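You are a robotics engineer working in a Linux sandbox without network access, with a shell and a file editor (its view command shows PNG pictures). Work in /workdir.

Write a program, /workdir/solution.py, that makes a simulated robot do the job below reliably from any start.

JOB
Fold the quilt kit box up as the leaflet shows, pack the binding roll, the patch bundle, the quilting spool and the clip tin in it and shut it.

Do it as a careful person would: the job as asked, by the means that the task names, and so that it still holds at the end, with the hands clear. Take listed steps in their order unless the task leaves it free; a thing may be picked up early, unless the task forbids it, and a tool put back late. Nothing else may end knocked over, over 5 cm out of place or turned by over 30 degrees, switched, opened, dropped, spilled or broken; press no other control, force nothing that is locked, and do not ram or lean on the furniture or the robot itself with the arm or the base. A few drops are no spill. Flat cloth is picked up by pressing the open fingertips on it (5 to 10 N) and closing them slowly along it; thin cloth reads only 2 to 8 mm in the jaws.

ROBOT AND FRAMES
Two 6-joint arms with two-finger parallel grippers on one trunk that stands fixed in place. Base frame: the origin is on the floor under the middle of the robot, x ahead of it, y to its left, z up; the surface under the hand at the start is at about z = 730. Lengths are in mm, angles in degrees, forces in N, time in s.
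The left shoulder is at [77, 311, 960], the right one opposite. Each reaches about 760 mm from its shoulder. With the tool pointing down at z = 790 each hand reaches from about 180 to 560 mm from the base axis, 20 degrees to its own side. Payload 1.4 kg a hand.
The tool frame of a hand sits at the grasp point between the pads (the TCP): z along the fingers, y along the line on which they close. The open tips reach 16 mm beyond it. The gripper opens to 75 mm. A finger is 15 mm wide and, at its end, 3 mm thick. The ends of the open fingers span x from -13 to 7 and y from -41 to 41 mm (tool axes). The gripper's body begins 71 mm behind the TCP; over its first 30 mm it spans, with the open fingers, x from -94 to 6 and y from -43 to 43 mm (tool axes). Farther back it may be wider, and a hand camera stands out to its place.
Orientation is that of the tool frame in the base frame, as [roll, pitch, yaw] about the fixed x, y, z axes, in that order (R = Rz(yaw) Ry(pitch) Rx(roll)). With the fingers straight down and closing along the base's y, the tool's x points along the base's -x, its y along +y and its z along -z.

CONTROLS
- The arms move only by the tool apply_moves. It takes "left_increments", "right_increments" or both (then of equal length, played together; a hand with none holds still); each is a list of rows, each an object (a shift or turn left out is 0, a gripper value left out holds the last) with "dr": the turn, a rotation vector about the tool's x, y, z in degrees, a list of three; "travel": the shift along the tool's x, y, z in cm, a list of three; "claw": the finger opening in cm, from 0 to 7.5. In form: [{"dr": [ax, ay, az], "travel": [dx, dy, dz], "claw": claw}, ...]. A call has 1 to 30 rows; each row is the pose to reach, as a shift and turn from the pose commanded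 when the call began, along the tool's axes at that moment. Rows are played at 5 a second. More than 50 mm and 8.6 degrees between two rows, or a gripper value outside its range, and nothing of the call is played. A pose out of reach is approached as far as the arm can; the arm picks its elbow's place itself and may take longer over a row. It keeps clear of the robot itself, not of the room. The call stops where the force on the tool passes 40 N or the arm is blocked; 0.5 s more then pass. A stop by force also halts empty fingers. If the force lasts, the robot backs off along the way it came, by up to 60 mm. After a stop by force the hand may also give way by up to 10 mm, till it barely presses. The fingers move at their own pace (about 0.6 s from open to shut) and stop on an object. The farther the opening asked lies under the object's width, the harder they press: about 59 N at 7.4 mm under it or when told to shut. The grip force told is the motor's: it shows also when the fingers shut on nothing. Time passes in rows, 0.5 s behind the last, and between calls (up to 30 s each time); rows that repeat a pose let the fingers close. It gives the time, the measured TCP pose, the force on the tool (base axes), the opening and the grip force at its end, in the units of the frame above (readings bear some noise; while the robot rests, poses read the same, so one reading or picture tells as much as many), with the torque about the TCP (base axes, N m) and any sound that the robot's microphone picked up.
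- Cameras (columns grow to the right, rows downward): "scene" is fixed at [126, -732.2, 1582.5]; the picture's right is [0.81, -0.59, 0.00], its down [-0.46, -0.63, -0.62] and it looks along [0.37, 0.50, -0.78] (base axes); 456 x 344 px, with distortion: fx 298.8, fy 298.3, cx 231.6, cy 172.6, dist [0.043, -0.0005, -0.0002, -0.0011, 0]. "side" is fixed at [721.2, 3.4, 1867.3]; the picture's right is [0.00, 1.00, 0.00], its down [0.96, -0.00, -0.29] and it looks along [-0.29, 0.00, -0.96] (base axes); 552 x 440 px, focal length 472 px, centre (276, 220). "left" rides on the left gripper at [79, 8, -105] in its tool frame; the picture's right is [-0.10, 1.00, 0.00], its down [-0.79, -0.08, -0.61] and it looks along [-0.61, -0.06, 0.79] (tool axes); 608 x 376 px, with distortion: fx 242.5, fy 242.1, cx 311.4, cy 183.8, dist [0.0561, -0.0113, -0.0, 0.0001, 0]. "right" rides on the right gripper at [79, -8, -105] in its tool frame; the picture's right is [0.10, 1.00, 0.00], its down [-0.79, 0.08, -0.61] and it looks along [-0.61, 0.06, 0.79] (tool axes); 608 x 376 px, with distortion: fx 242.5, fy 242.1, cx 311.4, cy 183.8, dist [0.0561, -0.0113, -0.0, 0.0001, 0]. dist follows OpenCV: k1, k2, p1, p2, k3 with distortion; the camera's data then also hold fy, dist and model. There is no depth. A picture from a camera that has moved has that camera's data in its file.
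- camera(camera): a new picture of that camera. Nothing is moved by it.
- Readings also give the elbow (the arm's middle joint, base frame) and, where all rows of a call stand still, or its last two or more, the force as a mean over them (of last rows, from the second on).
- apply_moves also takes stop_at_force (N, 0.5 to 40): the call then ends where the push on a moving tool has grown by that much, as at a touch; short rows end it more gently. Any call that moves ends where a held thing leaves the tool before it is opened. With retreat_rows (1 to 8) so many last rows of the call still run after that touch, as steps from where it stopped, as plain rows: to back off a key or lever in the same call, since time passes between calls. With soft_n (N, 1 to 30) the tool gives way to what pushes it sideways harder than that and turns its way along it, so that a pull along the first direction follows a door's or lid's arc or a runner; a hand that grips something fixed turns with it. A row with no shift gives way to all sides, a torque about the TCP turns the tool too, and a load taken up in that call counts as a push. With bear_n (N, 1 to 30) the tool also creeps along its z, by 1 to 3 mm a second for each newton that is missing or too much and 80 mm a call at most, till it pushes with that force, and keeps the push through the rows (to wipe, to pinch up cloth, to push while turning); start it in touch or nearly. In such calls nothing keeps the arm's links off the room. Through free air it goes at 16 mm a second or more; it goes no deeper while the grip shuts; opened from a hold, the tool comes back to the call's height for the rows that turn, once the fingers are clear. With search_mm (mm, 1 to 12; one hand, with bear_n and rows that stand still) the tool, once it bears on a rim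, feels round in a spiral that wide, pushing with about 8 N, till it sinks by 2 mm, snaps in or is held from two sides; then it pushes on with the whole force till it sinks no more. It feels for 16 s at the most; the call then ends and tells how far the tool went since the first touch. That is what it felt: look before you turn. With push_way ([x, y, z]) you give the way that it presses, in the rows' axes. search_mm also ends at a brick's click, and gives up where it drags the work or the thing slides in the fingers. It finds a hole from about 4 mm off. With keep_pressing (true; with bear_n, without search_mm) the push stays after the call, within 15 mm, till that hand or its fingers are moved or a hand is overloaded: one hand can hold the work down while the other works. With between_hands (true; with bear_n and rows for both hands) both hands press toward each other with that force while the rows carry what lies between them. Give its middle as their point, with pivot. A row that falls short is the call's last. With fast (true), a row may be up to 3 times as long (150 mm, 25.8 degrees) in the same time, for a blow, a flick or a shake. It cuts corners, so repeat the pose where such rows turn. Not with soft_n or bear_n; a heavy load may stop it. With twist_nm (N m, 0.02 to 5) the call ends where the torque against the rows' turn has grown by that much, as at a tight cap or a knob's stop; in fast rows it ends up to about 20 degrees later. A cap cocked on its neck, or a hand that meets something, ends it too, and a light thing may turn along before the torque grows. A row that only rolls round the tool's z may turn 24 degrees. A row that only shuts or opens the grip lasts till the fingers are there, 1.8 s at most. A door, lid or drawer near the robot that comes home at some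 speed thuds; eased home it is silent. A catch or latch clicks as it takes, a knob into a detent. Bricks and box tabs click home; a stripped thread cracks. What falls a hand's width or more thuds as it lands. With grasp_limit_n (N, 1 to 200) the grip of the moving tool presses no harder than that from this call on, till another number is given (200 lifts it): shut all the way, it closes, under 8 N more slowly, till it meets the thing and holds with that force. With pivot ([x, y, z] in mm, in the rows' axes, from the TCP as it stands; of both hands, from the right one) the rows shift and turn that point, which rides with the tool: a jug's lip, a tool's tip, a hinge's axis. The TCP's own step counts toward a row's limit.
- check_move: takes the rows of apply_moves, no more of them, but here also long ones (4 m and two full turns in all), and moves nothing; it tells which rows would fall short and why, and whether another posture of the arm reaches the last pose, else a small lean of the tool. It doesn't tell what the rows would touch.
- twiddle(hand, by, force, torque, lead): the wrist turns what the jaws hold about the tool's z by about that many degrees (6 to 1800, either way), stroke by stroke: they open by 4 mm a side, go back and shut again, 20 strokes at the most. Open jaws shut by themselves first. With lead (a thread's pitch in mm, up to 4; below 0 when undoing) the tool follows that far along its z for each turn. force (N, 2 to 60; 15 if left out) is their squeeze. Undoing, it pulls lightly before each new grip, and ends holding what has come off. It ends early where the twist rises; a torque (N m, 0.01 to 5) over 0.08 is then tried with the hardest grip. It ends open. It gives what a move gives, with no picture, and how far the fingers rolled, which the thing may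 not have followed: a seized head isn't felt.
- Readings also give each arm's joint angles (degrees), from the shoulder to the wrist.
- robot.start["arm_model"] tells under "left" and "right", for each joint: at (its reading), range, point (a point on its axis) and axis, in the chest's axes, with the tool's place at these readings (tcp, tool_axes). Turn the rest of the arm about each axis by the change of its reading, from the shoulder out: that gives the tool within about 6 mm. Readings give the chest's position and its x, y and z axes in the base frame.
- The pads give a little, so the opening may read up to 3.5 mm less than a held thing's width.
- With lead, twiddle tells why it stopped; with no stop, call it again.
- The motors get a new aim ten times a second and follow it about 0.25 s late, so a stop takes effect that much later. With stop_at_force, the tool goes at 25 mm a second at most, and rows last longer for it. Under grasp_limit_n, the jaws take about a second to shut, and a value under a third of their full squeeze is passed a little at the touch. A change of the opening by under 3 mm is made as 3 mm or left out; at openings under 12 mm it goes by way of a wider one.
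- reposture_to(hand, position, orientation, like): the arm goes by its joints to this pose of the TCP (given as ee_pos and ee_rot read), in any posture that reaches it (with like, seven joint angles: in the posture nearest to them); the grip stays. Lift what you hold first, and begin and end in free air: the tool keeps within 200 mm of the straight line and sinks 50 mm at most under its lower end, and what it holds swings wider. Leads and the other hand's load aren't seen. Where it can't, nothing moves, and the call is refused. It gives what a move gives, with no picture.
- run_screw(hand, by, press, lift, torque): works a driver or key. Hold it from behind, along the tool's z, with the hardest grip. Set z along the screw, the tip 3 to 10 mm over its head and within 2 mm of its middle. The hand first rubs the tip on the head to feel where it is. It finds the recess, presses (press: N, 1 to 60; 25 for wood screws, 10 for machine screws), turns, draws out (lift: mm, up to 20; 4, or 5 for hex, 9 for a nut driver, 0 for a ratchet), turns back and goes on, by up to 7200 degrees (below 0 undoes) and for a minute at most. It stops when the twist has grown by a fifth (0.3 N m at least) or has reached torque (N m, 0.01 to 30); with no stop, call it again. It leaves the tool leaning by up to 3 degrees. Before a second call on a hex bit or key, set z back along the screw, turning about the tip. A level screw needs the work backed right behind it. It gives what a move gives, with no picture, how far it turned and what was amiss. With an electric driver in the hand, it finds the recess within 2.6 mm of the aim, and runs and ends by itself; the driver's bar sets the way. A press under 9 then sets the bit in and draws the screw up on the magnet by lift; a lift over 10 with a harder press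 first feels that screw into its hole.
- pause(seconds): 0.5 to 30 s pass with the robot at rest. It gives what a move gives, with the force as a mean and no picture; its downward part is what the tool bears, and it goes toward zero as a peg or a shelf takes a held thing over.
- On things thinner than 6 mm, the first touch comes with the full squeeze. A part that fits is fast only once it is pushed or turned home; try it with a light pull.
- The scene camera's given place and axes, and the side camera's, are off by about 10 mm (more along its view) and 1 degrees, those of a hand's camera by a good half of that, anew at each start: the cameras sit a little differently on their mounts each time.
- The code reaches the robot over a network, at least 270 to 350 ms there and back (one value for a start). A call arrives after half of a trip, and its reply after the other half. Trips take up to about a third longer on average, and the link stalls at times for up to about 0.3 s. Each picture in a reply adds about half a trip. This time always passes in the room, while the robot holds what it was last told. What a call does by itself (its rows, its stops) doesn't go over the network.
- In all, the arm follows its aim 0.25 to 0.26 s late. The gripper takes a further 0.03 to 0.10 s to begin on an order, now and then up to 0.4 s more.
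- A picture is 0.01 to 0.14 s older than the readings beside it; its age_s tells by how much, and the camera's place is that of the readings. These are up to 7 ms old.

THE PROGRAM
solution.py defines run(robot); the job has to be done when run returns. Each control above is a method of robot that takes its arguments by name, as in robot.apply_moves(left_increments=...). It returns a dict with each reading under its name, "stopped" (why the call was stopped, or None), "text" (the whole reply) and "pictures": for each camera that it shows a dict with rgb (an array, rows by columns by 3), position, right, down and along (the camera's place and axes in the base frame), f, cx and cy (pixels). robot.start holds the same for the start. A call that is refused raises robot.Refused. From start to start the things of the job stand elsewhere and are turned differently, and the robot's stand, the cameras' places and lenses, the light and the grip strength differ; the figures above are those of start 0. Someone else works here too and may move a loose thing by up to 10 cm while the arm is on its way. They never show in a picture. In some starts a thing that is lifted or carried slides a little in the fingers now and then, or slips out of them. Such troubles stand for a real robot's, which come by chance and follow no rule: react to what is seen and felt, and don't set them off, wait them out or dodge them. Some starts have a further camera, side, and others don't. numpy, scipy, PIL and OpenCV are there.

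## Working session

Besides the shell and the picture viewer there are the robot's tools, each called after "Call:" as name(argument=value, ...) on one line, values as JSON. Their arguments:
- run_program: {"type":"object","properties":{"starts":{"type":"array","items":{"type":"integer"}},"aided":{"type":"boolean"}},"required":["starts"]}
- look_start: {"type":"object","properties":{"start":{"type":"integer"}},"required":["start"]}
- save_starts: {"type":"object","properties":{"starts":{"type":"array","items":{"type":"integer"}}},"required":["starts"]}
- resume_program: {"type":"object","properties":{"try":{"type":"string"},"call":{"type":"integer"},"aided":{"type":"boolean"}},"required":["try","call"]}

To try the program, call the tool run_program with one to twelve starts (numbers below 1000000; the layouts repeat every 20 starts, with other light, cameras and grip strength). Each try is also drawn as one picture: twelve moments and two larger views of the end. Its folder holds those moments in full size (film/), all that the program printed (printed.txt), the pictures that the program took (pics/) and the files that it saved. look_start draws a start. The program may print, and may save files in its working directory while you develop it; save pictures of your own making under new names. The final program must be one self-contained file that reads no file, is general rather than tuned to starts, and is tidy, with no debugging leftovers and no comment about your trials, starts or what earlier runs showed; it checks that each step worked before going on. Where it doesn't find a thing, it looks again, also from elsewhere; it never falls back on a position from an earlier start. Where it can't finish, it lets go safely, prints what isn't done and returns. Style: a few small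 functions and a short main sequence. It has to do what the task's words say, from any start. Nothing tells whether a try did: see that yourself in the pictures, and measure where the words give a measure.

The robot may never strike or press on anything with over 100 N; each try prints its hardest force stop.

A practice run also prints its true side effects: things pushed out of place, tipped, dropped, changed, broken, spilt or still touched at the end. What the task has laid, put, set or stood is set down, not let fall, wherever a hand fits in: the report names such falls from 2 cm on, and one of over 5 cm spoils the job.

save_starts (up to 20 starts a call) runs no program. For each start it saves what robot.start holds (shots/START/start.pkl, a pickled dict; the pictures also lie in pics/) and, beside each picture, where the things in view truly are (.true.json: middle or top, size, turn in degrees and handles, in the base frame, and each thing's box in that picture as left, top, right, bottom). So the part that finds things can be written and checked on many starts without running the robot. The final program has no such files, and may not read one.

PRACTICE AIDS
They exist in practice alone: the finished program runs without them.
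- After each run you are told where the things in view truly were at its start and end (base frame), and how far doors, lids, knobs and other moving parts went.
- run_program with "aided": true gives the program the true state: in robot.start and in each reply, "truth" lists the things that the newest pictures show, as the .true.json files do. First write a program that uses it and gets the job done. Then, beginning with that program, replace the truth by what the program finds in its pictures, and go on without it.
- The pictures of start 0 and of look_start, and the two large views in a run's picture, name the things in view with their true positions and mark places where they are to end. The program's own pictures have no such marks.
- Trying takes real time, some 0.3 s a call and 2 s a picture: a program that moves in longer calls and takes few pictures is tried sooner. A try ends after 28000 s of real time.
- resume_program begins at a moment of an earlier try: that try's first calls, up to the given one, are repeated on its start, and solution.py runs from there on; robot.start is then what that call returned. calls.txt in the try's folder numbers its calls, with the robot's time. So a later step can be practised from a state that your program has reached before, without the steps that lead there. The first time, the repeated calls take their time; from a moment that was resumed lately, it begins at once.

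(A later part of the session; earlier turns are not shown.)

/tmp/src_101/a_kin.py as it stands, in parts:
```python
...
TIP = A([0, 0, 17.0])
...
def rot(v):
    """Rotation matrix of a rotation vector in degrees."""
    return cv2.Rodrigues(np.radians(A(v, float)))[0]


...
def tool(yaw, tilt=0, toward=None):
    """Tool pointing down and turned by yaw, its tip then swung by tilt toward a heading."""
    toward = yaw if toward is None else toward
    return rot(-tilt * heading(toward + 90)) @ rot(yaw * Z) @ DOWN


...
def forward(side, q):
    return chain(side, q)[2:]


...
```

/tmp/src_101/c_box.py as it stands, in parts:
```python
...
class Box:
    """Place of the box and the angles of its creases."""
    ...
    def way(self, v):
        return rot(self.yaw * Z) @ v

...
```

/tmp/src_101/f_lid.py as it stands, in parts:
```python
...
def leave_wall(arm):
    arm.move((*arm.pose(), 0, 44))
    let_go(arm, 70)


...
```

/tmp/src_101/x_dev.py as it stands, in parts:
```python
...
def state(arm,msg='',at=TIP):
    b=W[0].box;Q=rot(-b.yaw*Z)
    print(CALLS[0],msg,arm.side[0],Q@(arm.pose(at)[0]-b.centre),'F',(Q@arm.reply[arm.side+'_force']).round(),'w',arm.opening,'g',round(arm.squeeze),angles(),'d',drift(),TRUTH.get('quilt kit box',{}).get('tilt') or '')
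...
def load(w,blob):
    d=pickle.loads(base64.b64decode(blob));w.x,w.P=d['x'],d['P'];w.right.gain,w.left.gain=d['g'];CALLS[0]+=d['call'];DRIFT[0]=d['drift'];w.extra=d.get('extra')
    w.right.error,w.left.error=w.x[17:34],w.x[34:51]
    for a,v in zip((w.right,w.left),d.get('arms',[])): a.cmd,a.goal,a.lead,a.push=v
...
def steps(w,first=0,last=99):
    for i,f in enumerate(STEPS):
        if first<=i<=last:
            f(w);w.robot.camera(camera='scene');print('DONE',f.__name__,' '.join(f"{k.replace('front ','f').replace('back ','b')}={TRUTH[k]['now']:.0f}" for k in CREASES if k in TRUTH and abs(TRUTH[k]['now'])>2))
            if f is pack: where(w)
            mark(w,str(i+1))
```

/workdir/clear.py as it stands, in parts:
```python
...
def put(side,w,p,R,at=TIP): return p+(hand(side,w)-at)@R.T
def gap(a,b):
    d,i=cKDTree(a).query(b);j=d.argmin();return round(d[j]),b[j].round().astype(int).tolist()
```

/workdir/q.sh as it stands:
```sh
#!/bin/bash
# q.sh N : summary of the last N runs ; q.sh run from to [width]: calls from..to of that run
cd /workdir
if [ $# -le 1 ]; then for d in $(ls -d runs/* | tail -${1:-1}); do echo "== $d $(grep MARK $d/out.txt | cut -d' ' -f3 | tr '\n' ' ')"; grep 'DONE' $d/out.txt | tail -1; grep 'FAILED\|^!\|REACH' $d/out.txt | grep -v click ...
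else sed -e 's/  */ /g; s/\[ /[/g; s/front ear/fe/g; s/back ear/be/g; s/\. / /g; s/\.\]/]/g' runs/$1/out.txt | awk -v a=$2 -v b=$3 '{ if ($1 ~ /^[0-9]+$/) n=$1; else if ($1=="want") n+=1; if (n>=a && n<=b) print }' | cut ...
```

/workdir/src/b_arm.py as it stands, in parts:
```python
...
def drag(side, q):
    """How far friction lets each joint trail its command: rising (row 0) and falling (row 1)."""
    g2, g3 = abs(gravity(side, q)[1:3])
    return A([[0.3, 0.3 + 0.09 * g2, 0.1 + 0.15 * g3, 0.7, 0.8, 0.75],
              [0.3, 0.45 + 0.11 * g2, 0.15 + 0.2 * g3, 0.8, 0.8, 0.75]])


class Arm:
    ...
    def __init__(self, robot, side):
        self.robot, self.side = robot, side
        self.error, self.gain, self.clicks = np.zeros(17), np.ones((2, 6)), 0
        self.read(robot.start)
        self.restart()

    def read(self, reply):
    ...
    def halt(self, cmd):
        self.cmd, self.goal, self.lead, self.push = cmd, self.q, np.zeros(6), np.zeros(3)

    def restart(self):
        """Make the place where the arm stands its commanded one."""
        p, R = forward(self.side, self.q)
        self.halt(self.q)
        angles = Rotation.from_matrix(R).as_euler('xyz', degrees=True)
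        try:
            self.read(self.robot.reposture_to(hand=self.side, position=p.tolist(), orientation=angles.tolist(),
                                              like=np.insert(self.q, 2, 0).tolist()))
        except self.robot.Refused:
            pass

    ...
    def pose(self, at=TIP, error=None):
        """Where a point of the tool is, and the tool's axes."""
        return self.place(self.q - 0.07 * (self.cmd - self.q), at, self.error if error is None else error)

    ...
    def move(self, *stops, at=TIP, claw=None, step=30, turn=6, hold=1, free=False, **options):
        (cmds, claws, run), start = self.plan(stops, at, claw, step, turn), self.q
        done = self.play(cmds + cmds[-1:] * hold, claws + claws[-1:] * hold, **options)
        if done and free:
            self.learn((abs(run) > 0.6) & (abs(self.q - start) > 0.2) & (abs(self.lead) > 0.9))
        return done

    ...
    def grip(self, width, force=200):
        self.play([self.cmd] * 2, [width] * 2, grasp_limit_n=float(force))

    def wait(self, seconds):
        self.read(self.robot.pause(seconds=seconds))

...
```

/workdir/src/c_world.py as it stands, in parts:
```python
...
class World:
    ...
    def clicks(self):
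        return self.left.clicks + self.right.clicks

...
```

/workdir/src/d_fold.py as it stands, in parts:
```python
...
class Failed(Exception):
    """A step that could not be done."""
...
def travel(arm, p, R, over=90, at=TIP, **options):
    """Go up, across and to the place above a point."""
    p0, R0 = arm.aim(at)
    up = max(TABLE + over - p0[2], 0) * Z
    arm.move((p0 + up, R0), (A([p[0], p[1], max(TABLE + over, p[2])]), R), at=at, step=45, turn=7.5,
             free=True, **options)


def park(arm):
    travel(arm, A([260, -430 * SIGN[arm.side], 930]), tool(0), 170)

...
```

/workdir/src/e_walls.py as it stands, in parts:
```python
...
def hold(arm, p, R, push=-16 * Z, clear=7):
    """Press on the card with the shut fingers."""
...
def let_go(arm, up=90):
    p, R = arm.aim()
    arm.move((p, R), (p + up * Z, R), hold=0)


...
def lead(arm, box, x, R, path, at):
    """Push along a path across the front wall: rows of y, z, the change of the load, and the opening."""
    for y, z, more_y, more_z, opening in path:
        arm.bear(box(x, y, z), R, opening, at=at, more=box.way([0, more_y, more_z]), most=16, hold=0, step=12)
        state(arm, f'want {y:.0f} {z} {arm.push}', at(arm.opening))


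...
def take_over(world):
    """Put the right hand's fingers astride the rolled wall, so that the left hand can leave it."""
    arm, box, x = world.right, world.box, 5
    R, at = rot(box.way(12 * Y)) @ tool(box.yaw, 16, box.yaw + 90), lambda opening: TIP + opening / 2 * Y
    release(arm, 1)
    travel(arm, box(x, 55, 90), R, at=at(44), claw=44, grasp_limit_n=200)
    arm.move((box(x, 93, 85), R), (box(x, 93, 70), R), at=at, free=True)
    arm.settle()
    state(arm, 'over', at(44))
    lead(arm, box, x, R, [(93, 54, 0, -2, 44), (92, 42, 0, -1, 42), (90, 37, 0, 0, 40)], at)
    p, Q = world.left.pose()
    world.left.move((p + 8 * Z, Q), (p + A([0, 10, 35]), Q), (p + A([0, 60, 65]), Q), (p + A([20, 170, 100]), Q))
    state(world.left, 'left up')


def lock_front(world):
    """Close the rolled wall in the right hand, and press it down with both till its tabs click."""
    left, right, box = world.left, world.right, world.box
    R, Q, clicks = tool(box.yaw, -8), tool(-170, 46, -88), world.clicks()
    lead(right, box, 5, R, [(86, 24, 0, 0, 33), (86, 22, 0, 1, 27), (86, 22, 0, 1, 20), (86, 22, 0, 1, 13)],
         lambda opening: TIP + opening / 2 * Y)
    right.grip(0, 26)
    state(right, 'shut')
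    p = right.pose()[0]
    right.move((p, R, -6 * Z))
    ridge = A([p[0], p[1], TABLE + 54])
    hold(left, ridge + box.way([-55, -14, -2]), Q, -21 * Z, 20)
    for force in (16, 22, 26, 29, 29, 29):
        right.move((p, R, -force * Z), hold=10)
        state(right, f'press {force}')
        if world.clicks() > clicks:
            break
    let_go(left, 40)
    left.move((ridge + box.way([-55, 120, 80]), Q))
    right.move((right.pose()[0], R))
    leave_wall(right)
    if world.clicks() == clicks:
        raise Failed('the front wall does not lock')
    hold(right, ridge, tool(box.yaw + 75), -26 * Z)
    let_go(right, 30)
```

Call:
resume_program(try="102_start16", call=230, aided=true)

```text
start 16: the program ran to its end; ended at 1208 s after 368 calls; force stops 1, the hardest at 40 N; side effects: kit box roll is still touched; binding roll was let fall 5 cm into its place; picture: runs/108_start16/film.png
truly, at the start (base frame, mm): quilt kit box middle [431.0, -170.0, 731.0], turned 176.0 degrees; binding roll middle [299.0, 189.0, 753.0], turned -90.0 degrees; quilt kit box inside top [431.0, -172.0, 733.0], turned 176.0 degrees; patch bundle middle [423.0, 125.0, 749.0], turned -86.0 degrees; quilting spool middle [326.0, 117.0, 755.0], turned -90.0 degrees; clip tin middle [401.0, 195.0, 747.0], turned -93.0 degrees; quilt kit box right front ear middle [321.0, -52.0, 731.0], turned to -0.0 degrees (shut 90.0, open 0.0); quilt kit box right side middle [313.0, -161.0, 731.0], turned to 0.0 degrees (shut 90.0, open 0.0); parts board middle [361.0, 157.0, 734.0], turned -90.0 degrees; quilt kit box front wall middle [439.0, -61.0, 731.0], turned to -0.0 degrees (shut 90.0, open 0.0); quilt kit box right back ear middle [305.0, -270.0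, 731.0], turned to 0.0 degrees (shut 90.0, open 0.0); quilt kit box wall top middle [441.0, -33.0, 731.0], turned to -0.0 degrees (shut 90.0, open 0.0); quilt kit box inner wall middle [444.0, -5.0, 731.0], turned to -0.0 degrees (shut 90.0, open 0.0); quilt kit box back wall middle [423.0, -279.0, 731.0], turned to -0.0 degrees (shut 90.0, open 0.0); quilt kit box right lid wing middle [307.0, -378.0, 731.0], turned to 0.0 degrees (shut 90.0, open 0.0); quilt kit box left front ear middle [558.0, -69.0, 731.0], turned to -0.0 degrees (shut 90.0, open 0.0)
truly, at the end (base frame, mm): quilt kit box middle [369.0, -84.0, 731.0], turned 158.0 degrees; binding roll middle [430.0, -87.0, 748.0], turned -104.0 degrees; quilt kit box inside top [369.0, -86.0, 733.0], turned 158.0 degrees; patch bundle middle [413.0, -136.0, 744.0], turned -107.0 degrees; quilting spool middle [343.0, -91.0, 750.0], turned -123.0 degrees; clip tin middle [347.0, -152.0, 743.0], turned 180.0 degrees; quilt kit box wall top middle [400.0, -9.0, 782.0], turned to 80.9 degrees (shut 90.0, open 0.0); quilt kit box inner wall middle [398.0, -13.0, 758.0], turned to 98.1 degrees (shut 90.0, open 0.0); quilt kit box front wall middle [401.0, -6.0, 757.0], turned to 89.8 degrees (shut 90.0, open 0.0); quilt kit box right front ear middle [340.0, 15.0, 756.0], turned to 89.6 degrees (shut 90.0, open 0.0); quilt kit box left front ear middle [459.0, -33.0, 756.0], turned to 89.6 degrees (shut 90.0, open 0.0); quilt kit box right side middle [283.0, -49.0, 757.0], turned to 90.4 degrees (shut 90.0, open 0.0); quilt kit box left side middle [455.0, -119.0, 757.0], turned to 91.5 degrees (shut 90.0, open 0.0); quilt kit box right back ear middle [278.0, -135.0, 756.0], turned to 89.4 degrees (shut 90.0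, open 0.0); quilt kit box left back ear middle [399.0, -183.0, 756.0], turned to 90.9 degrees (shut 90.0, open 0.0); quilt kit box back wall middle [328.0, -186.0, 732.0], turned to 1.5 degrees (shut 90.0, open 0.0)
truly, parts that move: quilt kit box right front ear turns from 90 (shut) to 0 (open) degrees: -0 at the start, -0 to 90.4 on the way, 89.6 at the end; quilt kit box right side turns from 90 (shut) to 0 (open) degrees: 0 at the start, 0 to 90.4 on the way, 90.4 at the end; quilt kit box front wall turns from 90 (shut) to 0 (open) degrees: -0 at the start, -0 to 90.6 on the way, 89.8 at the end; quilt kit box right back ear turns from 90 (shut) to 0 (open) degrees: 0 at the start, 0 to 172 on the way, 89.4 at the end; quilt kit box wall top turns from 90 (shut) to 0 (open) degrees: -0 at the start, -0.1 to 86.1 on the way, 80.9 at the end; quilt kit box inner wall turns from 90 (shut) to 0 (open) degrees: -0 at the start, -0 to 133.8 on the way, 98.1 at the end; quilt kit box back wall turns from 90 (shut) to 0 (open) degrees: -0 at the start, -1.4 to 30.1 on the way, 1.5 at the end; quilt kit box right lid wing turns from 90 (shut) to 0 (open) degrees: 0 at the start, 0 to 150.7 on the way, 89.9 at the end
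FAILED the box gives way under the finger
```

```bash
cd /workdir && ./q.sh 1; grep DONE runs/108_start16/out.txt
```

```text
== runs/108_start16 264 293 418 478 590 
DONE pack front=90 top=81 inner=98 tuck=48 side-=90 fear-=90 bear-=89 wing-=90 side+=92 fear+=90 bear+=91 wing+=90
! 530 left ["left hand out of reach, approached as far as the arm can: row 1 (row 1: the arm can't take that pose from this posture; short by 6.0 mm and 1.0 degree"]
REACH left [432.6 -169.5 840. ] [48. 76. 12.9 65.9 70.1 -38.2] -0.4837580992708581
! 532 left ["left hand out of reach, approached as far as the arm can: row 2 (row 2: the arm can't take that pose from this posture; short by 7.0 mm and 1.0 degree"]
REACH left [431.1 -164.7 840. ] [47.8 75.8 12.9 67.9 70.1 -38.1] -4.095620189264878
FAILED the box gives way under the finger
DONE fold_front front=89 top=86 inner=93 side-=90 fear-=90 bear-=74 side+=89 fear+=90 bear+=68
DONE fold_lid_flaps front=90 top=84 inner=95 tuck=48 side-=90 fear-=90 bear-=73 wing-=90 side+=89 fear+=90 bear+=67 wing+=90
DONE fold_back front=90 top=81 inner=98 back=30 tuck=48 side-=90 fear-=90 bear-=92 wing-=90 side+=90 fear+=90 bear+=91 wing+=90
DONE pack front=90 top=81 inner=98 tuck=48 side-=90 fear-=90 bear-=89 wing-=90 side+=92 fear+=90 bear+=91 wing+=90
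```

```bash
cd /workdir && ./q.sh 108_start16 264 300 140 | grep -v '^!'| sed 's/ F \[[^]]*\]//'; echo; ./q.sh 108_start16 418 432 140 | sed 's/ F \[[^]]*\]//';  ./q.sh 108_start16 470 480 140 | sed 's/ F \[[^]]*\]//'; ./q.sh 108_start16 505 540 150 | sed 's/ F \[[^]]*\]//';./q.sh 108_start16 585 600 150
```

```text
264 left up l [-33.8 223.7 145.8] w 0.0 g 11 front=88 inner=130 d [-7.3 2.3 -0.1] 
MARK over 264
265 want 86 24 [0.2 0.1 -4.1] r [1.9 85.6 24.1] w 33.1 g 1 front=90 inner=133 side+=87 d [-7.3 2.3 -0.6] 
266 want 86 22 [0.3 0.5 -3.4] r [3.5 83 22.9] w 26.1 g 8 top=15 d [-7.3 0.3 -0.6] 
268 want 86 22 [0.4 0.8 -2.8] r [3.5 82.7 22.9] w 18.7 g 6 top=31 inner=129 d [-7.3 0.3 -0.6] 
269 want 86 22 [0.4 1 -2 ] r [5.2 85.5 22.7] w 14.4 g 15 top=40 inner=128 d [-5.3 3.3 -0.6] 
270 shut r [5.5 79.5 22.7] w 11.7 g 21 top=46 d [-5.3 3.3 -0.6] 
277 hold l [-47 61.5 50.8] w 0.0 g 11 top=59 inner=120 side+=89 d [-5.3 3.3 -0.6] 
278 press 16 r [6.8 80.9 21.6] w 8.6 g 22 d [-5.3 3.3 -0.6] 
279 press 22 r [7.2 80.3 21.5] w 8.6 g 23 top=62 inner=117 d [-5.3 3.3 -0.6] 
280 press 26 r [6.7 80.9 20.7] w 9.0 g 23 top=71 inner=109 d [-5.3 3.3 -0.6] 
281 press 29 r [7 80.8 19.7] w 9.0 g 24 top=80 inner=100 d [-5.3 3.3 -0.6] 
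289 hold r [4.9 78.5 52.8] w 0.0 g 45 top=86 inner=94 d [-5.3 3.3 -0.6] 
292 look r 194 0 [376.6 -226.7 0.2] moved [1.8 0.7 -0.7] d [-7.1 1.6 0.1] top=89(86) inner=90(93) be-=62(74) be+=64(68)
DONE fold_front front=89 top=86 inner=93 side-=90 fear-=90 bear-=74 side+=89 fear+=90 bear+=68
MARK 4 293
295 view b[1,5,0] 1.8 t[0,4,0] 2.5
limit 87.28193813337055

420 view b[0,3,0] 2.1 t[6,-4,0] 6.0
422 view s[4,13,0] 1.0 r[2,7,0] 1.4 b[1,5,0] 1.2 t[2,7,0] 0.8
limit 76.50806130717297
428 wall l [-47.2 69.3 26.7] w 9.0 g 39 inner=97 tuck=48 d [-6.2 -5.8 0.4] 
432 shifted l [-46.5 67.5 31 ] w 9.0 g 38 d [-5.2 -8.1 0.3] 1
471 off r [87.1 -130.3 150.2] w 69.8 g 0 lid=-0 d [-7.5 6.1 -0.5] 
476 look r 175 0 [374.7 -125.4 -0.6] moved [-0.3 0.8 -0.8] d [-7.2 3.3 -0.2] top=89(81) inner=90(98) be-=88(92)
DONE fold_back front=90 top=81 inner=98 back=30 tuck=48 side-=90 fear-=90 bear-=92 wing-=90 side+=90 fear+=90 bear+=91 wing+=90
MARK 6 478
480 view s[4,13,0] 1.1 r[2,7,0] 1.4 b[1,5,0] 0.8 t[1,7,0] 0.6
508 view s[1,0,-8] 1.9 b[1,4,0] 0.7 t[0,-7,-8] 2.1
513 down l [53.2 249.3 26.2] w 74.9 g 0 d [-5.2 4.3 -0.3] 
514 gripped l [55 248.5 26.8] w 51.9 g 15 d [-5.2 4.3 -0.3] 
521 set l [55 -40.3 26.4] w 51.9 g 15 d [-5.2 4.3 -0.3] 
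! 523 left ["left hand out of reach, approached as far as the arm can: row 5 (row 5: the arm can't take that pose from this posture; short by 10.0 mm 
REACH left [429.8 -169 820.9] [48.2 75.8 17.3 62.9 70 -38.2] 0.3776951416996326
! 524 left ["left hand out of reach, approached as far as the arm can: row 1 (row 1: the arm can't take that pose from this posture; short by 11.0 mm 
525 view b[-3,-7,-3] 1.8
REACH left [431.6 -170.9 840 ] [48.2 76 12.9 65.8 70 -38.2] -0.6127062166320911
! 526 left ["left hand out of reach, approached as far as the arm can: row 1 (row 1: the arm can't take that pose from this posture; short by 8.0 mm a
527 view b[-3,-6,-3] 1.8
REACH left [431.7 -170.4 840 ] [48.1 76 12.9 65.9 70 -38.2] -0.6252348802255483
! 528 left ["left hand out of reach, approached as far as the arm can: row 1 (row 1: the arm can't take that pose from this posture; short by 7.0 mm a
529 view b[-2,-6,-3] 1.8
REACH left [432.1 -169.8 840 ] [48 76 12.9 65.9 70 -38.2] -0.44792405470036556
! 530 left ["left hand out of reach, approached as far as the arm can: row 1 (row 1: the arm can't take that pose from this posture; short by 6.0 mm a
531 view b[-1,-6,-3] 1.8
REACH left [432.6 -169.5 840 ] [48 76 12.9 65.9 70.1 -38.2] -0.4837580992708581
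! 532 left ["left hand out of reach, approached as far as the arm can: row 2 (row 2: the arm can't take that pose from this posture; short by 7.0 mm a
533 view r[-2,-59,-3] 20.6 b[2,0,-3] 2.0
REACH left [431.1 -164.7 840 ] [47.8 75.8 12.9 67.9 70.1 -38.1] -4.095620189264878
535 view r[10,-9,-3] 4.6 b[2,5,-3] 2.2 t[32,2,0] 12.6
537 view r[9,-12,-3] 2.7 b[6,-11,-3] 1.7
539 view r[5,-20,-3] 4.0 b[2,-10,-3] 2.0
585 set l [-31.6 32.7 23.7] F [-2 2 7] w 30.8 g 12 d [-13.2 45.3 -21.9] 
589 view s[3,10,5] 3.6 r[7,1,-3] 1.9 b[5,-2,-3] 1.0 t[3,8,5] 0.8
DONE pack front=90 top=81 inner=98 tuck=48 side-=90 fear-=90 bear-=89 wing-=90 side+=92 fear+=90 bear+=91 wing+=90
{'spool': ([-21.0, -16.0, 20.0], -123.0, 0), 'roll': ([58.0, 20.0, 18.0], -104.0, 0), 'bundle': ([60.0, -32.0, 14.0], -107.0, 0), 'tin': ([5.0, -71.0,
MARK 7 590
592 look l 13 30 [374.8 -111.7 -0.5] moved [0.1 13.7 0.2] d [-13.3 31.6 -22.1] top=89(81) inner=90(98) back=31(2) be+=94(91)
592 look l 53 13 [368.3 -81.6 -21.6] moved [-6.4 43.8 -20.9] d [-6.8 1.6 -1 ] top=89(81) inner=90(98) back=31(2)
598 hold l [5.1 82.1 38.3] F [-3 3 12] w 0.0 g 34 d [-13.2 45.3 -21.9] 
FAILED the box gives way under the finger
```

```bash
cd /workdir && grep '^!\|REACH' runs/108_start16/out.txt | head -9 | cut -c1-260; python3 - <<'E'
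import pickle,numpy as np
np.set_printoptions(precision=1,suppress=True,linewidth=170)
L=pickle.load(open('runs/108_start16/log.pkl','rb'))
n=0
for i,e in enumerate(L):
    o=e['o']
    if e['side']=='left' and i>30 and n<16:
        n+=1;print(i,round(o['clock']),e['cmd'],e['cmd']-np.delete(o['left_joint angles'],2),o['stopped'])
E
```

```text
! 267 right ['stopped in row 1 (right hand): the held thing left the tool; the commanded pose is now the measured one']
! 281 right ['heard: click, click']
! 374 right ['stopped in row 6 (right hand): the force on the tool passed its limit at 40 N (the readings are from after the stop); the commanded pose is now the me']
! 523 left ["left hand out of reach, approached as far as the arm can: row 5 (row 5: the arm can't take that pose from this posture; short by 10.0 mm and 0.0 degre"]
REACH left [ 429.8 -169.   820.9] [ 48.2  75.8  17.3  62.9  70.  -38.2] 0.3776951416996326
! 524 left ["left hand out of reach, approached as far as the arm can: row 1 (row 1: the arm can't take that pose from this posture; short by 11.0 mm and 1.0 degre"]
REACH left [ 431.6 -170.9  840. ] [ 48.2  76.   12.9  65.8  70.  -38.2] -0.6127062166320911
! 526 left ["left hand out of reach, approached as far as the arm can: row 1 (row 1: the arm can't take that pose from this posture; short by 8.0 mm and 1.0 degree"]
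REACH left [ 431.7 -170.4  840. ] [ 48.1  76.   12.9  65.9  70.  -38.2] -0.6252348802255483
33 542 [  44.4    4.   134.     8.1   70.2 -115.7] [-0.5 -1.1  1.   0.8 -1.4 -1.1] None
41 555 [  56.7   35.8  110.    -7.5   65.8 -104.4] [ 0.5  0.1  0.9 -1.8 -2.   0.9] None
42 556 [  56.9   38.1  112.5  -11.    65.7 -104.4] [ 0.7  0.4  2.4 -1.9 -2.   0.6] None
43 557 [  57.    35.8  113.   -11.4   65.2 -106.2] [ 0.7 -1.8  2.7 -1.6 -1.9 -0.8] None
44 559 [  57.2   35.5  113.3  -11.4   64.9 -106.2] [ 0.7 -2.1  2.9 -1.6 -1.9 -0.7] None
45 560 [  57.2   35.2  113.4  -11.4   64.9 -106.2] [ 0.6 -2.4  3.  -1.5 -1.9 -0.8] None
46 563 [  57.1   48.8  118.4    2.1   68.1 -103.3] [ 0.4  7.   6.2 15.8  1.1  2.6] None
51 579 [  56.9   32.6  110.2   -5.4   65.4 -106.3] [ 0.3 -2.6  0.8  1.9 -1.1 -0.4] None
52 581 [  42.4    8.7  135.1    1.6   56.7 -117.5] [-0.8 -2.1  1.8  1.6 -2.6 -1.9] None
61 611 [26.4  8.1 94.5 63.5 88.7 -2.8] [-1.2 -0.  -0.7  1.2  0.1 -0.5] None
62 614 [-27.8   3.2 108.   71.   89.7 -28.9] [-0.5  2.3 -2.5  1.1  1.2 -2.4] None
171 904 [27.3  9.  94.  61.6 88.5 -3.1] [-0.5  0.5  0.2 -0.2  0.3 -1.5] None
172 908 [ -3.7  22.3  82.   79.4  67.6 -95.3] [-0.6  2.8 -2.7  2.7 -0.4 -3.4] None
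173 913 [ 55.6  41.6  80.2  52.  101.3  54.1] [ 0.7 -0.7  3.7 -0.9  0.3  0.1] None
174 915 [ 55.8  47.5  88.3  38.3 101.3  54.1] [ 0.8 -0.6  5.6 -3.2  0.1 -0.7] None
175 916 [ 55.9  45.   88.2  37.9 100.2  52.7] [ 0.8 -3.   5.1 -2.9 -0.9 -2. ] None
```

```bash
cd /workdir && python3 - <<'E'
import pickle,numpy as np,glob
exec(''.join(open(f).read() for f in sorted(glob.glob('/workdir/src/[a-b]_*.py'))))
np.set_printoptions(precision=1,suppress=True,linewidth=170)
L=pickle.load(open('runs/108_start16/log.pkl','rb'))
for i,e in enumerate(L):
    o=e['o']
    if e['side']=='left' and i in (0,1,2,3,4,12,16,25,26,27,33):
        print(i,round(o['clock']),e['cmd'],e['cmd']-np.delete(o['left_joint angles'],2),drag('left',e['cmd']).max(0))
print([ (j['range']) for j in pickle.load(open('shots/0/start.pkl','rb'))['arm_model']['left']['joints']] if 'joints' in pickle.load(open('shots/0/start.pkl','rb'))['arm_model']['left'] else pickle.load(open('shots/0/start.pkl','rb'))['arm_model']['left'])
print(L[41]['o']['text'][-700:])
E
```

```text
0 493 [  50.9   13.8  137.5   -7.4   73.4 -110.4] [-0.1 -1.6  1.1 -1.5 -0.9 -1.2] [0.3 1.2 1.1 0.8 0.8 0.8]
1 495 [  50.9   35.2  139.8  -29.3   73.5 -110.6] [-0.4  1.3  0.3 -1.8 -0.9 -0.8] [0.3 1.3 0.7 0.8 0.8 0.8]
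2 496 [  50.8   35.4  140.   -29.9   73.5 -110.6] [-0.5  1.3  0.5 -1.3 -0.9 -0.8] [0.3 1.3 0.7 0.8 0.8 0.8]
3 498 [  50.7   35.5  140.1  -27.4   73.5 -110.6] [-0.3  1.1  0.6  1.2 -0.8 -0.8] [0.3 1.3 0.7 0.8 0.8 0.8]
4 499 [  51.4   32.9  140.1  -27.2   73.5 -110.6] [ 0.1 -1.3  0.5  0.3 -0.7 -0.6] [0.3 1.3 0.7 0.8 0.8 0.8]
12 509 [  58.5   25.8  123.6  -11.2   77.  -103.7] [ 0.8 -2.  -1.8 -1.  -0.6  0.5] [0.3 1.4 1.1 0.8 0.8 0.8]
33 542 [  44.4    4.   134.     8.1   70.2 -115.7] [-0.5 -1.1  1.   0.8 -1.4 -1.1] [0.3 1.1 1.2 0.8 0.8 0.8]
{'at': [-34.44, 5.55, 0.0, 94.93, 80.18, 90.72, -33.86], 'range': [[-148.0, 173.0], [-88.0, 118.0], [0.0, 0.0], [2.0, 175.0], [-88.0, 88.0], [2.0, 178.0], [-118.0, 118.0]], 'point': [[60.0, 300.0, -40.9], [76.5, 311.3, 0.0], [76.5, 311.3, 0.0], [97.6, 325.7, 262.8], [305.3, 468.1, 277.2], [337.1, 490.0, 202.7], [304.0, 467.8, 167.9]], 'axis': [[0.0, 0.0, -1.0], [-0.5655, 0.8247, 0.0], [0.0, 0.0, 0.0], [-0.5655, 0.8247, 0.0], [-0.5655, 0.8247, 0.0], [0.8247, 0.5655, -0.0116], [0.0167, -0.0038, 0.9999]], 'slides': [False, False, False, False, False, False, False], 'tcp': [257.8, 467.9, 37.6], 'tool_axes': [[-0.9998, -0.01, 0.0167], [-0.0099, 0.9999, 0.004], [-0.0167, 0.0038, -0.9999]]}
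: [337.1, -155.5, 832.0]
left_ee_rot: [134.7, 5.9, 7.7]
left_force: [-3.7, 5.9, 2.3]
left_torque: [0.15, -0.06, 0.01]
left_opening: 0.0
left_gripper_force: 11.3
left_joint angles: [56.2, 35.7, 0.0, 109.1, -5.7, 67.8, -105.3]
left_elbow: [157.1, 154.9, 1174.0]
right_ee_pos: [380.6, -144.4, 765.2]
right_ee_rot: [179.7, -7.1, -177.8]
right_force: [-5.5, -3.4, 4.5]
right_torque: [0.05, 0.03, 0.04]
right_opening: 8.6
right_gripper_force: 22.6
right_joint angles: [22.2, 47.4, 0.0, 90.2, 49.0, 87.3, 19.9]
right_elbow: [258.0, -218.9, 1139.0]
left joints allow a turn about the tool's z of: [10.0, -70.0]
chest position: [0.2, 0.1, 960.2]
chest axes: [[1.0, 0.0, 0.0], [0.0, 1.0, 0.0], [0.0, 0.0, 1.0]]
```

```bash
cd /workdir
python3 - <<'E'
s=open('src/e_walls.py').read()
s=s.replace("world.right, world.box, 5\n","world.right, world.box, 18\n").replace("lead(right, box, 5, R","lead(right, box, 18, R").replace("tool(box.yaw, -8), tool(-170, 46, -88)","tool(box.yaw, -12), tool(-165, 46, -86)")
s=s.replace("box.way([-55, -14, -2]), Q, -21 * Z, 20)","box.way([-86, -14, -2]), Q, -23 * Z, 20)").replace("box.way([-55, 120, 80])","box.way([-86, 90, 60])").replace("let_go(left, 40)","let_go(left, 20)")
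s=s.replace("right.grip(0, 26)","right.grip(0, 24)").replace("(16, 22, 26, 29, 29, 29)","(18, 24, 28, 31, 31)")
s=s.replace('''    right.move((right.pose()[0], R))
    leave_wall(right)
    if world.clicks() == clicks:
        raise Failed('the front wall does not lock')
    hold(right, ridge, tool(box.yaw + 75), -26 * Z)
    let_go(right, 30)
''','''    right.move((right.pose()[0], R))
    leave_wall(right)
    hold(right, ridge - box.way([18, 1, 0]), tool(box.yaw + 75), -29 * Z)
    right.wait(8)
    state(right, 'ridge')
    let_go(right, 30)
    if world.clicks() == clicks:
        raise Failed('the front wall does not lock')
''')
open('src/e_walls.py','w').write(s)
s=open('src/b_arm.py').read()
s=s.replace("""        self.read(robot.start)
        self.restart()""","""        self.read(robot.start)
        self.halt(self.q)
        self.restart()""")
s=s.replace("""        p, R = forward(self.side, self.q)
        self.halt(self.q)
""","""        q, (p, R) = self.q, forward(self.side, self.q)
""").replace("""like=np.insert(self.q, 2, 0).tolist()))
""","""like=np.insert(q, 2, 0).tolist()))
            self.halt(q)
""").replace("""        except self.robot.Refused:
            pass""","""        except self.robot.Refused as e:
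            print('! refused', e)""")
open('src/b_arm.py','w').write(s)
s=open('src/d_fold.py').read()
s=s.replace("""             free=True, **options)


def park""","""             free=True, **options)
    arm.restart()


def park""")
open('src/d_fold.py','w').write(s)
E
cat > t.py <<'E'
exec(open('clear.py').read())
box=Box([371,-220],0)
R=rot(box.way(12*Y))@tool(0,16,90)
P=np.vstack([put('right',44,box(18,93,z),R,TIP+22*Y) for z in (85,60,37)])
print(gap(put('left',0,box(-60,50,48),tool(-165,38,-75),TIP+2*Y),P))
P=put('right',9,box(18,81,22),tool(0,-12))
print([gap(put('left',0,box(-68,64,z),tool(-165,46,-86)),P) for z in (52,72,90)])
E
python3 t.py
./mk.sh <<E
def main(w): steps(w)
E
```

```text
(29, [397, -124, 883])
[(14, [314, -125, 888]), (5, [315, -125, 892]), (6, [318, -125, 910])]
```

Call:
run_program(starts=[11,10,3], aided=true)

```text
start 11: the program ran to its end; ended at 504 s after 263 calls; force stops 2, the hardest at 40 N; side effects: none; picture: runs/109_start11/film.png
truly, at the start (base frame, mm): quilt kit box middle [354.0, -296.0, 731.0], turned -174.0 degrees; binding roll middle [389.0, 32.0, 753.0], turned 100.0 degrees; quilt kit box inside top [354.0, -298.0, 733.0], turned -174.0 degrees; patch bundle middle [256.0, 74.0, 749.0], turned 104.0 degrees; quilting spool middle [350.0, 99.0, 755.0], turned 100.0 degrees; clip tin middle [290.0, 9.0, 747.0], turned 97.0 degrees; parts board middle [323.0, 53.0, 734.0], turned 100.0 degrees; quilt kit box front wall middle [342.0, -187.0, 731.0], turned to -0.0 degrees (shut 90.0, open 0.0); quilt kit box wall top middle [340.0, -159.0, 731.0], turned to -0.0 degrees (shut 90.0, open 0.0); quilt kit box inner wall middle [337.0, -131.0, 731.0], turned to -0.0 degrees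 (shut 90.0, open 0.0); quilt kit box right front ear middle [224.0, -198.0, 731.0], turned to -0.0 degrees (shut 90.0, open 0.0); quilt kit box left front ear middle [460.0, -174.0, 731.0], turned to -0.0 degrees (shut 90.0, open 0.0); quilt kit box right side middle [235.0, -308.0, 731.0], turned to 0.0 degrees (shut 90.0, open 0.0); quilt kit box left side middle [472.0, -284.0, 731.0], turned to 0.0 degrees (shut 90.0, open 0.0); quilt kit box back wall middle [365.0, -405.0, 731.0], turned to -0.0 degrees (shut 90.0, open 0.0); quilt kit box right back ear middle [247.0, -416.0, 731.0], turned to 0.0 degrees (shut 90.0, open 0.0)
truly, at the end (base frame, mm): quilt kit box middle [395.0, -365.0, 732.0], turned 169.0 degrees; binding roll middle [389.0, 32.0, 753.0], turned 100.0 degrees; quilt kit box inside top [395.0, -367.0, 733.0], turned 169.0 degrees; patch bundle middle [256.0, 74.0, 749.0], turned 104.0 degrees; quilting spool middle [350.0, 99.0, 755.0], turned 100.0 degrees; clip tin middle [290.0, 9.0, 747.0], turned 97.0 degrees; quilt kit box inner wall middle [427.0, -207.0, 746.0], turned to 34.0 degrees (shut 90.0, open 0.0); quilt kit box wall top middle [423.0, -230.0, 732.0], turned to 0.7 degrees (shut 90.0, open 0.0); quilt kit box right front ear middle [322.0, -238.0, 756.0], turned to 1.3 degrees (shut 90.0, open 0.0); quilt kit box front wall middle [417.0, -258.0, 732.0], turned to -0.0 degrees (shut 90.0, open 0.0); quilt kit box left front ear middle [522.0, -280.0, 754.0], turned to -17.7 degrees (shut 90.0, open 0.0); quilt kit box right side middle [300.0, -346.0, 756.0], turned to 80.6 degrees (shut 90.0, open 0.0); quilt kit box left side middle [492.0, -385.0, 756.0], turned to 79.0 degrees (shut 90.0, open 0.0); parts board middle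 [323.0, 53.0, 734.0], turned 100.0 degrees; quilt kit box right back ear middle [308.0, -438.0, 761.0], turned to 73.0 degrees (shut 90.0, open 0.0); quilt kit box back wall middle [374.0, -472.0, 732.0], turned to 0.0 degrees (shut 90.0, open 0.0)
truly, parts that move: quilt kit box front wall turns from 90 (shut) to 0 (open) degrees: -0 at the start, -0.1 to 2.3 on the way, -0 at the end; quilt kit box wall top turns from 90 (shut) to 0 (open) degrees: -0 at the start, -1.3 to 9.1 on the way, 0.7 at the end; quilt kit box inner wall turns from 90 (shut) to 0 (open) degrees: -0 at the start, -0 to 72.8 on the way, 34 at the end; quilt kit box right front ear turns from 90 (shut) to 0 (open) degrees: -0 at the start, -1.6 to 9.4 on the way, 1.3 at the end; quilt kit box left front ear turns from 90 (shut) to 0 (open) degrees: -0 at the start, -42.8 to -0 on the way, -17.7 at the end; quilt kit box right side turns from 90 (shut) to 0 (open) degrees: 0 at the start, 0 to 135.6 on the way, 80.6 at the end; quilt kit box left side turns from 90 (shut) to 0 (open) degrees: 0 at the start, 0 to 151.6 on the way, 79 at the end; quilt kit box back wall turns from 90 (shut) to 0 (open) degrees: -0 at the start, -0.1 to 1.1 on the way, 0 at the end
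FAILED the box gives way under the finger

start 10: the program ran to its end; ended at 673 s after 329 calls; force stops 0; side effects: kit box right front ear is still touched; picture: runs/109_start10/film.png
truly, at the start (base frame, mm): quilt kit box middle [486.0, -195.0, 731.0], turned -180.0 degrees; binding roll middle [595.0, 198.0, 753.0], turned 142.0 degrees; quilt kit box inside top [486.0, -196.0, 733.0], turned -180.0 degrees; patch bundle middle [468.0, 139.0, 749.0], turned 146.0 degrees; quilting spool middle [522.0, 221.0, 755.0], turned 142.0 degrees; clip tin middle [537.0, 113.0, 747.0], turned 139.0 degrees; quilt kit box right front ear middle [367.0, -85.0, 731.0], turned to -0.0 degrees (shut 90.0, open 0.0); quilt kit box right side middle [367.0, -195.0, 731.0], turned to 0.0 degrees (shut 90.0, open 0.0); quilt kit box front wall middle [486.0, -85.0, 731.0], turned to -0.0 degrees (shut 90.0, open 0.0); quilt kit box wall top middle [486.0, -57.0, 731.0], turned to -0.0 degrees (shut 90.0, open 0.0); quilt kit box inner wall middle [485.0, -29.0, 731.0], turned to -0.0 degrees (shut 90.0, open 0.0); quilt kit box right back ear middle [368.0, -304.0, 731.0], turned to 0.0 degrees (shut 90.0, open 0.0); parts board middle [532.0, 168.0, 734.0], turned 142.0 degrees; quilt kit box back wall middle [486.0, -304.0, 731.0], turned to -0.0 degrees (shut 90.0, open 0.0); quilt kit box left front ear middle [604.0, -84.0, 731.0], turned to -0.0 degrees (shut 90.0, open 0.0); quilt kit box left side middle [605.0, -194.0, 731.0], turned to 0.0 degrees (shut 90.0, open 0.0)
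truly, at the end (base frame, mm): quilt kit box middle [384.0, -213.0, 732.0], turned 179.0 degrees; binding roll middle [595.0, 198.0, 753.0], turned 142.0 degrees; quilt kit box inside top [384.0, -215.0, 734.0], turned 179.0 degrees; patch bundle middle [468.0, 139.0, 749.0], turned 146.0 degrees; quilting spool middle [522.0, 221.0, 755.0], turned 142.0 degrees; clip tin middle [537.0, 113.0, 747.0], turned 139.0 degrees; quilt kit box right front ear middle [320.0, -122.0, 757.0], turned to 71.9 degrees (shut 90.0, open 0.0); quilt kit box front wall middle [386.0, -104.0, 735.0], turned to 8.3 degrees (shut 90.0, open 0.0); quilt kit box wall top middle [386.0, -76.0, 739.0], turned to -0.5 degrees (shut 90.0, open 0.0); quilt kit box right side middle [291.0, -212.0, 757.0], turned to 89.6 degrees (shut 90.0, open 0.0); quilt kit box inner wall middle [386.0, -54.0, 756.0], turned to 35.4 degrees (shut 90.0, open 0.0); quilt kit box left front ear middle [449.0, -133.0, 756.0], turned to 90.5 degrees (shut 90.0, open 0.0); quilt kit box left side middle [477.0, -214.0, 757.0], turned to 91.1 degrees (shut 90.0, open 0.0); quilt kit box right back ear middle [316.0, -300.0, 758.0], turned to 73.9 degrees (shut 90.0, open 0.0); quilt kit box back wall middle [383.0, -322.0, 732.0], turned to -0.8 degrees (shut 90.0, open 0.0); quilt kit box left back ear middle [451.0, -306.0, 757.0], turned to 66.2 degrees (shut 90.0, open 0.0)
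truly, parts that move: quilt kit box right front ear turns from 90 (shut) to 0 (open) degrees: -0 at the start, -35.2 to 167.7 on the way, 71.9 at the end; quilt kit box right side turns from 90 (shut) to 0 (open) degrees: 0 at the start, 0 to 149.8 on the way, 89.6 at the end; quilt kit box front wall turns from 90 (shut) to 0 (open) degrees: -0 at the start, -0.1 to 35.5 on the way, 8.3 at the end; quilt kit box wall top turns from 90 (shut) to 0 (open) degrees: -0 at the start, -0.5 to 10.6 on the way, -0.5 at the end; quilt kit box inner wall turns from 90 (shut) to 0 (open) degrees: -0 at the start, -0 to 71.5 on the way, 35.4 at the end; quilt kit box right back ear turns from 90 (shut) to 0 (open) degrees: 0 at the start, -35.7 to 144.5 on the way, 73.9 at the end; quilt kit box back wall turns from 90 (shut) to 0 (open) degrees: -0 at the start, -6.1 to 0.7 on the way, -0.8 at the end; quilt kit box left front ear turns from 90 (shut) to 0 (open) degrees: -0 at the start, -41.5 to 172 on the way, 90.5 at the end
FAILED the box gives way under the finger

start 3: the program ran to its end; ended at 560 s after 281 calls; force stops 0; side effects: none; picture: runs/109_start3/film.png
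truly, at the start (base frame, mm): quilt kit box middle [393.0, -210.0, 731.0], turned 141.0 degrees; binding roll middle [478.0, 269.0, 753.0], turned -133.0 degrees; quilt kit box inside top [392.0, -211.0, 733.0], turned 141.0 degrees; patch bundle middle [526.0, 138.0, 749.0], turned -129.0 degrees; quilting spool middle [449.0, 198.0, 755.0], turned -133.0 degrees; clip tin middle [557.0, 204.0, 747.0], turned -136.0 degrees; quilt kit box right side middle [301.0, -135.0, 731.0], turned to 0.0 degrees (shut 90.0, open 0.0); quilt kit box right front ear middle [371.0, -50.0, 731.0], turned to -0.0 degrees (shut 90.0, open 0.0); quilt kit box right back ear middle [232.0, -220.0, 731.0], turned to 0.0 degrees (shut 90.0, open 0.0); quilt kit box front wall middle [462.0, -125.0, 731.0], turned to -0.0 degrees (shut 90.0, open 0.0); quilt kit box wall top middle [480.0, -103.0, 731.0], turned to -0.0 degrees (shut 90.0, open 0.0); quilt kit box back wall middle [324.0, -295.0, 731.0], turned to -0.0 degrees (shut 90.0, open 0.0); quilt kit box inner wall middle [497.0, -82.0, 731.0], turned to -0.0 degrees (shut 90.0, open 0.0); quilt kit box right lid wing middle [172.0, -310.0, 731.0], turned to 0.0 degrees (shut 90.0, open 0.0); quilt kit box left side middle [485.0, -285.0, 731.0], turned to 0.0 degrees (shut 90.0, open 0.0); quilt kit box left front ear middle [554.0, -200.0, 731.0], turned to -0.0 degrees (shut 90.0, open 0.0)
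truly, at the end (base frame, mm): quilt kit box middle [367.0, -221.0, 732.0], turned 180.0 degrees; binding roll middle [478.0, 269.0, 753.0], turned -133.0 degrees; quilt kit box inside top [367.0, -222.0, 733.0], turned 180.0 degrees; patch bundle middle [526.0, 138.0, 749.0], turned -129.0 degrees; quilting spool middle [449.0, 198.0, 755.0], turned -133.0 degrees; clip tin middle [557.0, 204.0, 747.0], turned -136.0 degrees; quilt kit box right front ear middle [301.0, -128.0, 757.0], turned to 67.3 degrees (shut 90.0, open 0.0); quilt kit box front wall middle [367.0, -112.0, 734.0], turned to 5.6 degrees (shut 90.0, open 0.0); quilt kit box wall top middle [367.0, -83.0, 737.0], turned to -0.6 degrees (shut 90.0, open 0.0); quilt kit box inner wall middle [367.0, -61.0, 753.0], turned to 36.3 degrees (shut 90.0, open 0.0); quilt kit box right side middle [273.0, -220.0, 757.0], turned to 89.8 degrees (shut 90.0, open 0.0); quilt kit box left front ear middle [431.0, -140.0, 756.0], turned to 89.7 degrees (shut 90.0, open 0.0); quilt kit box left side middle [460.0, -221.0, 757.0], turned to 91.2 degrees (shut 90.0, open 0.0); quilt kit box right back ear middle [300.0, -310.0, 757.0], turned to 72.3 degrees (shut 90.0, open 0.0); quilt kit box back wall middle [367.0, -330.0, 732.0], turned to -0.1 degrees (shut 90.0, open 0.0); quilt kit box left back ear middle [434.0, -312.0, 756.0], turned to 68.5 degrees (shut 90.0, open 0.0)
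truly, parts that move: quilt kit box right side turns from 90 (shut) to 0 (open) degrees: 0 at the start, 0 to 149.4 on the way, 89.8 at the end; quilt kit box right front ear turns from 90 (shut) to 0 (open) degrees: -0 at the start, -33.6 to 165 on the way, 67.3 at the end; quilt kit box right back ear turns from 90 (shut) to 0 (open) degrees: 0 at the start, -34.1 to 142 on the way, 72.3 at the end; quilt kit box front wall turns from 90 (shut) to 0 (open) degrees: -0 at the start, -0.1 to 30.1 on the way, 5.6 at the end; quilt kit box wall top turns from 90 (shut) to 0 (open) degrees: -0 at the start, -0.6 to 10.6 on the way, -0.6 at the end; quilt kit box back wall turns from 90 (shut) to 0 (open) degrees: -0 at the start, -0.1 to 0.9 on the way, -0.1 at the end; quilt kit box inner wall turns from 90 (shut) to 0 (open) degrees: -0 at the start, -0 to 73.8 on the way, 36.3 at the end; quilt kit box right lid wing turns from 90 (shut) to 0 (open) degrees: 0 at the start, 0 to 0.2 on the way, 0.2 at the end
FAILED the box gives way under the finger
```

```bash
cd /workdir && ./q.sh 3
```

```text
== runs/109_start10 161 230 265 301 
DONE fold_front_ears inner=35 side-=83 fear-=87 bear-=74 side+=87 fear+=90 bear+=69
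! 67 right ['stopped in row 4 (right hand): the held thing left the tool; the commanded pose is now the measured one']
! 312 left ["left hand out of reach, approached as far as the arm can: row 11 (row 11: the arm would meet the robot's body; short by 10.0 mm and 2.0 degrees)"]
FAILED the box gives way under the finger
== runs/109_start11 111 180 219 252 
DONE fold_front_ears inner=36 side-=81 bear-=73 side+=80 fear+=-18 bear+=70
! 103 right ['the right forearm leant on something, up to 13 N', 'stopped in row 16 (right hand): the arm was blocked; the commanded pose is now the measured one']
! 105 right ['the right forearm leant on something, up to 4 N']
! 191 left ['stopped in row 5 (left hand): the force on the tool passed its limit at 40 N (the readings are from after the stop); the commanded pose is now the mea']
! 263 left ['stopped in row 10 (left hand): the force on the tool passed its limit at 40 N (the readings are from after the stop); the commanded pose is now the me']
FAILED the box gives way under the finger
== runs/109_start3 105 176 220 256 
DONE fold_front_ears inner=36 side-=83 fear-=85 bear-=72 side+=85 fear+=90 bear+=68
! 267 left ["left hand out of reach, approached as far as the arm can: row 11 (row 11: the arm would meet the robot's body; short by 23.0 mm and 4.0 degrees)"]
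FAILED the box gives way under the finger
```

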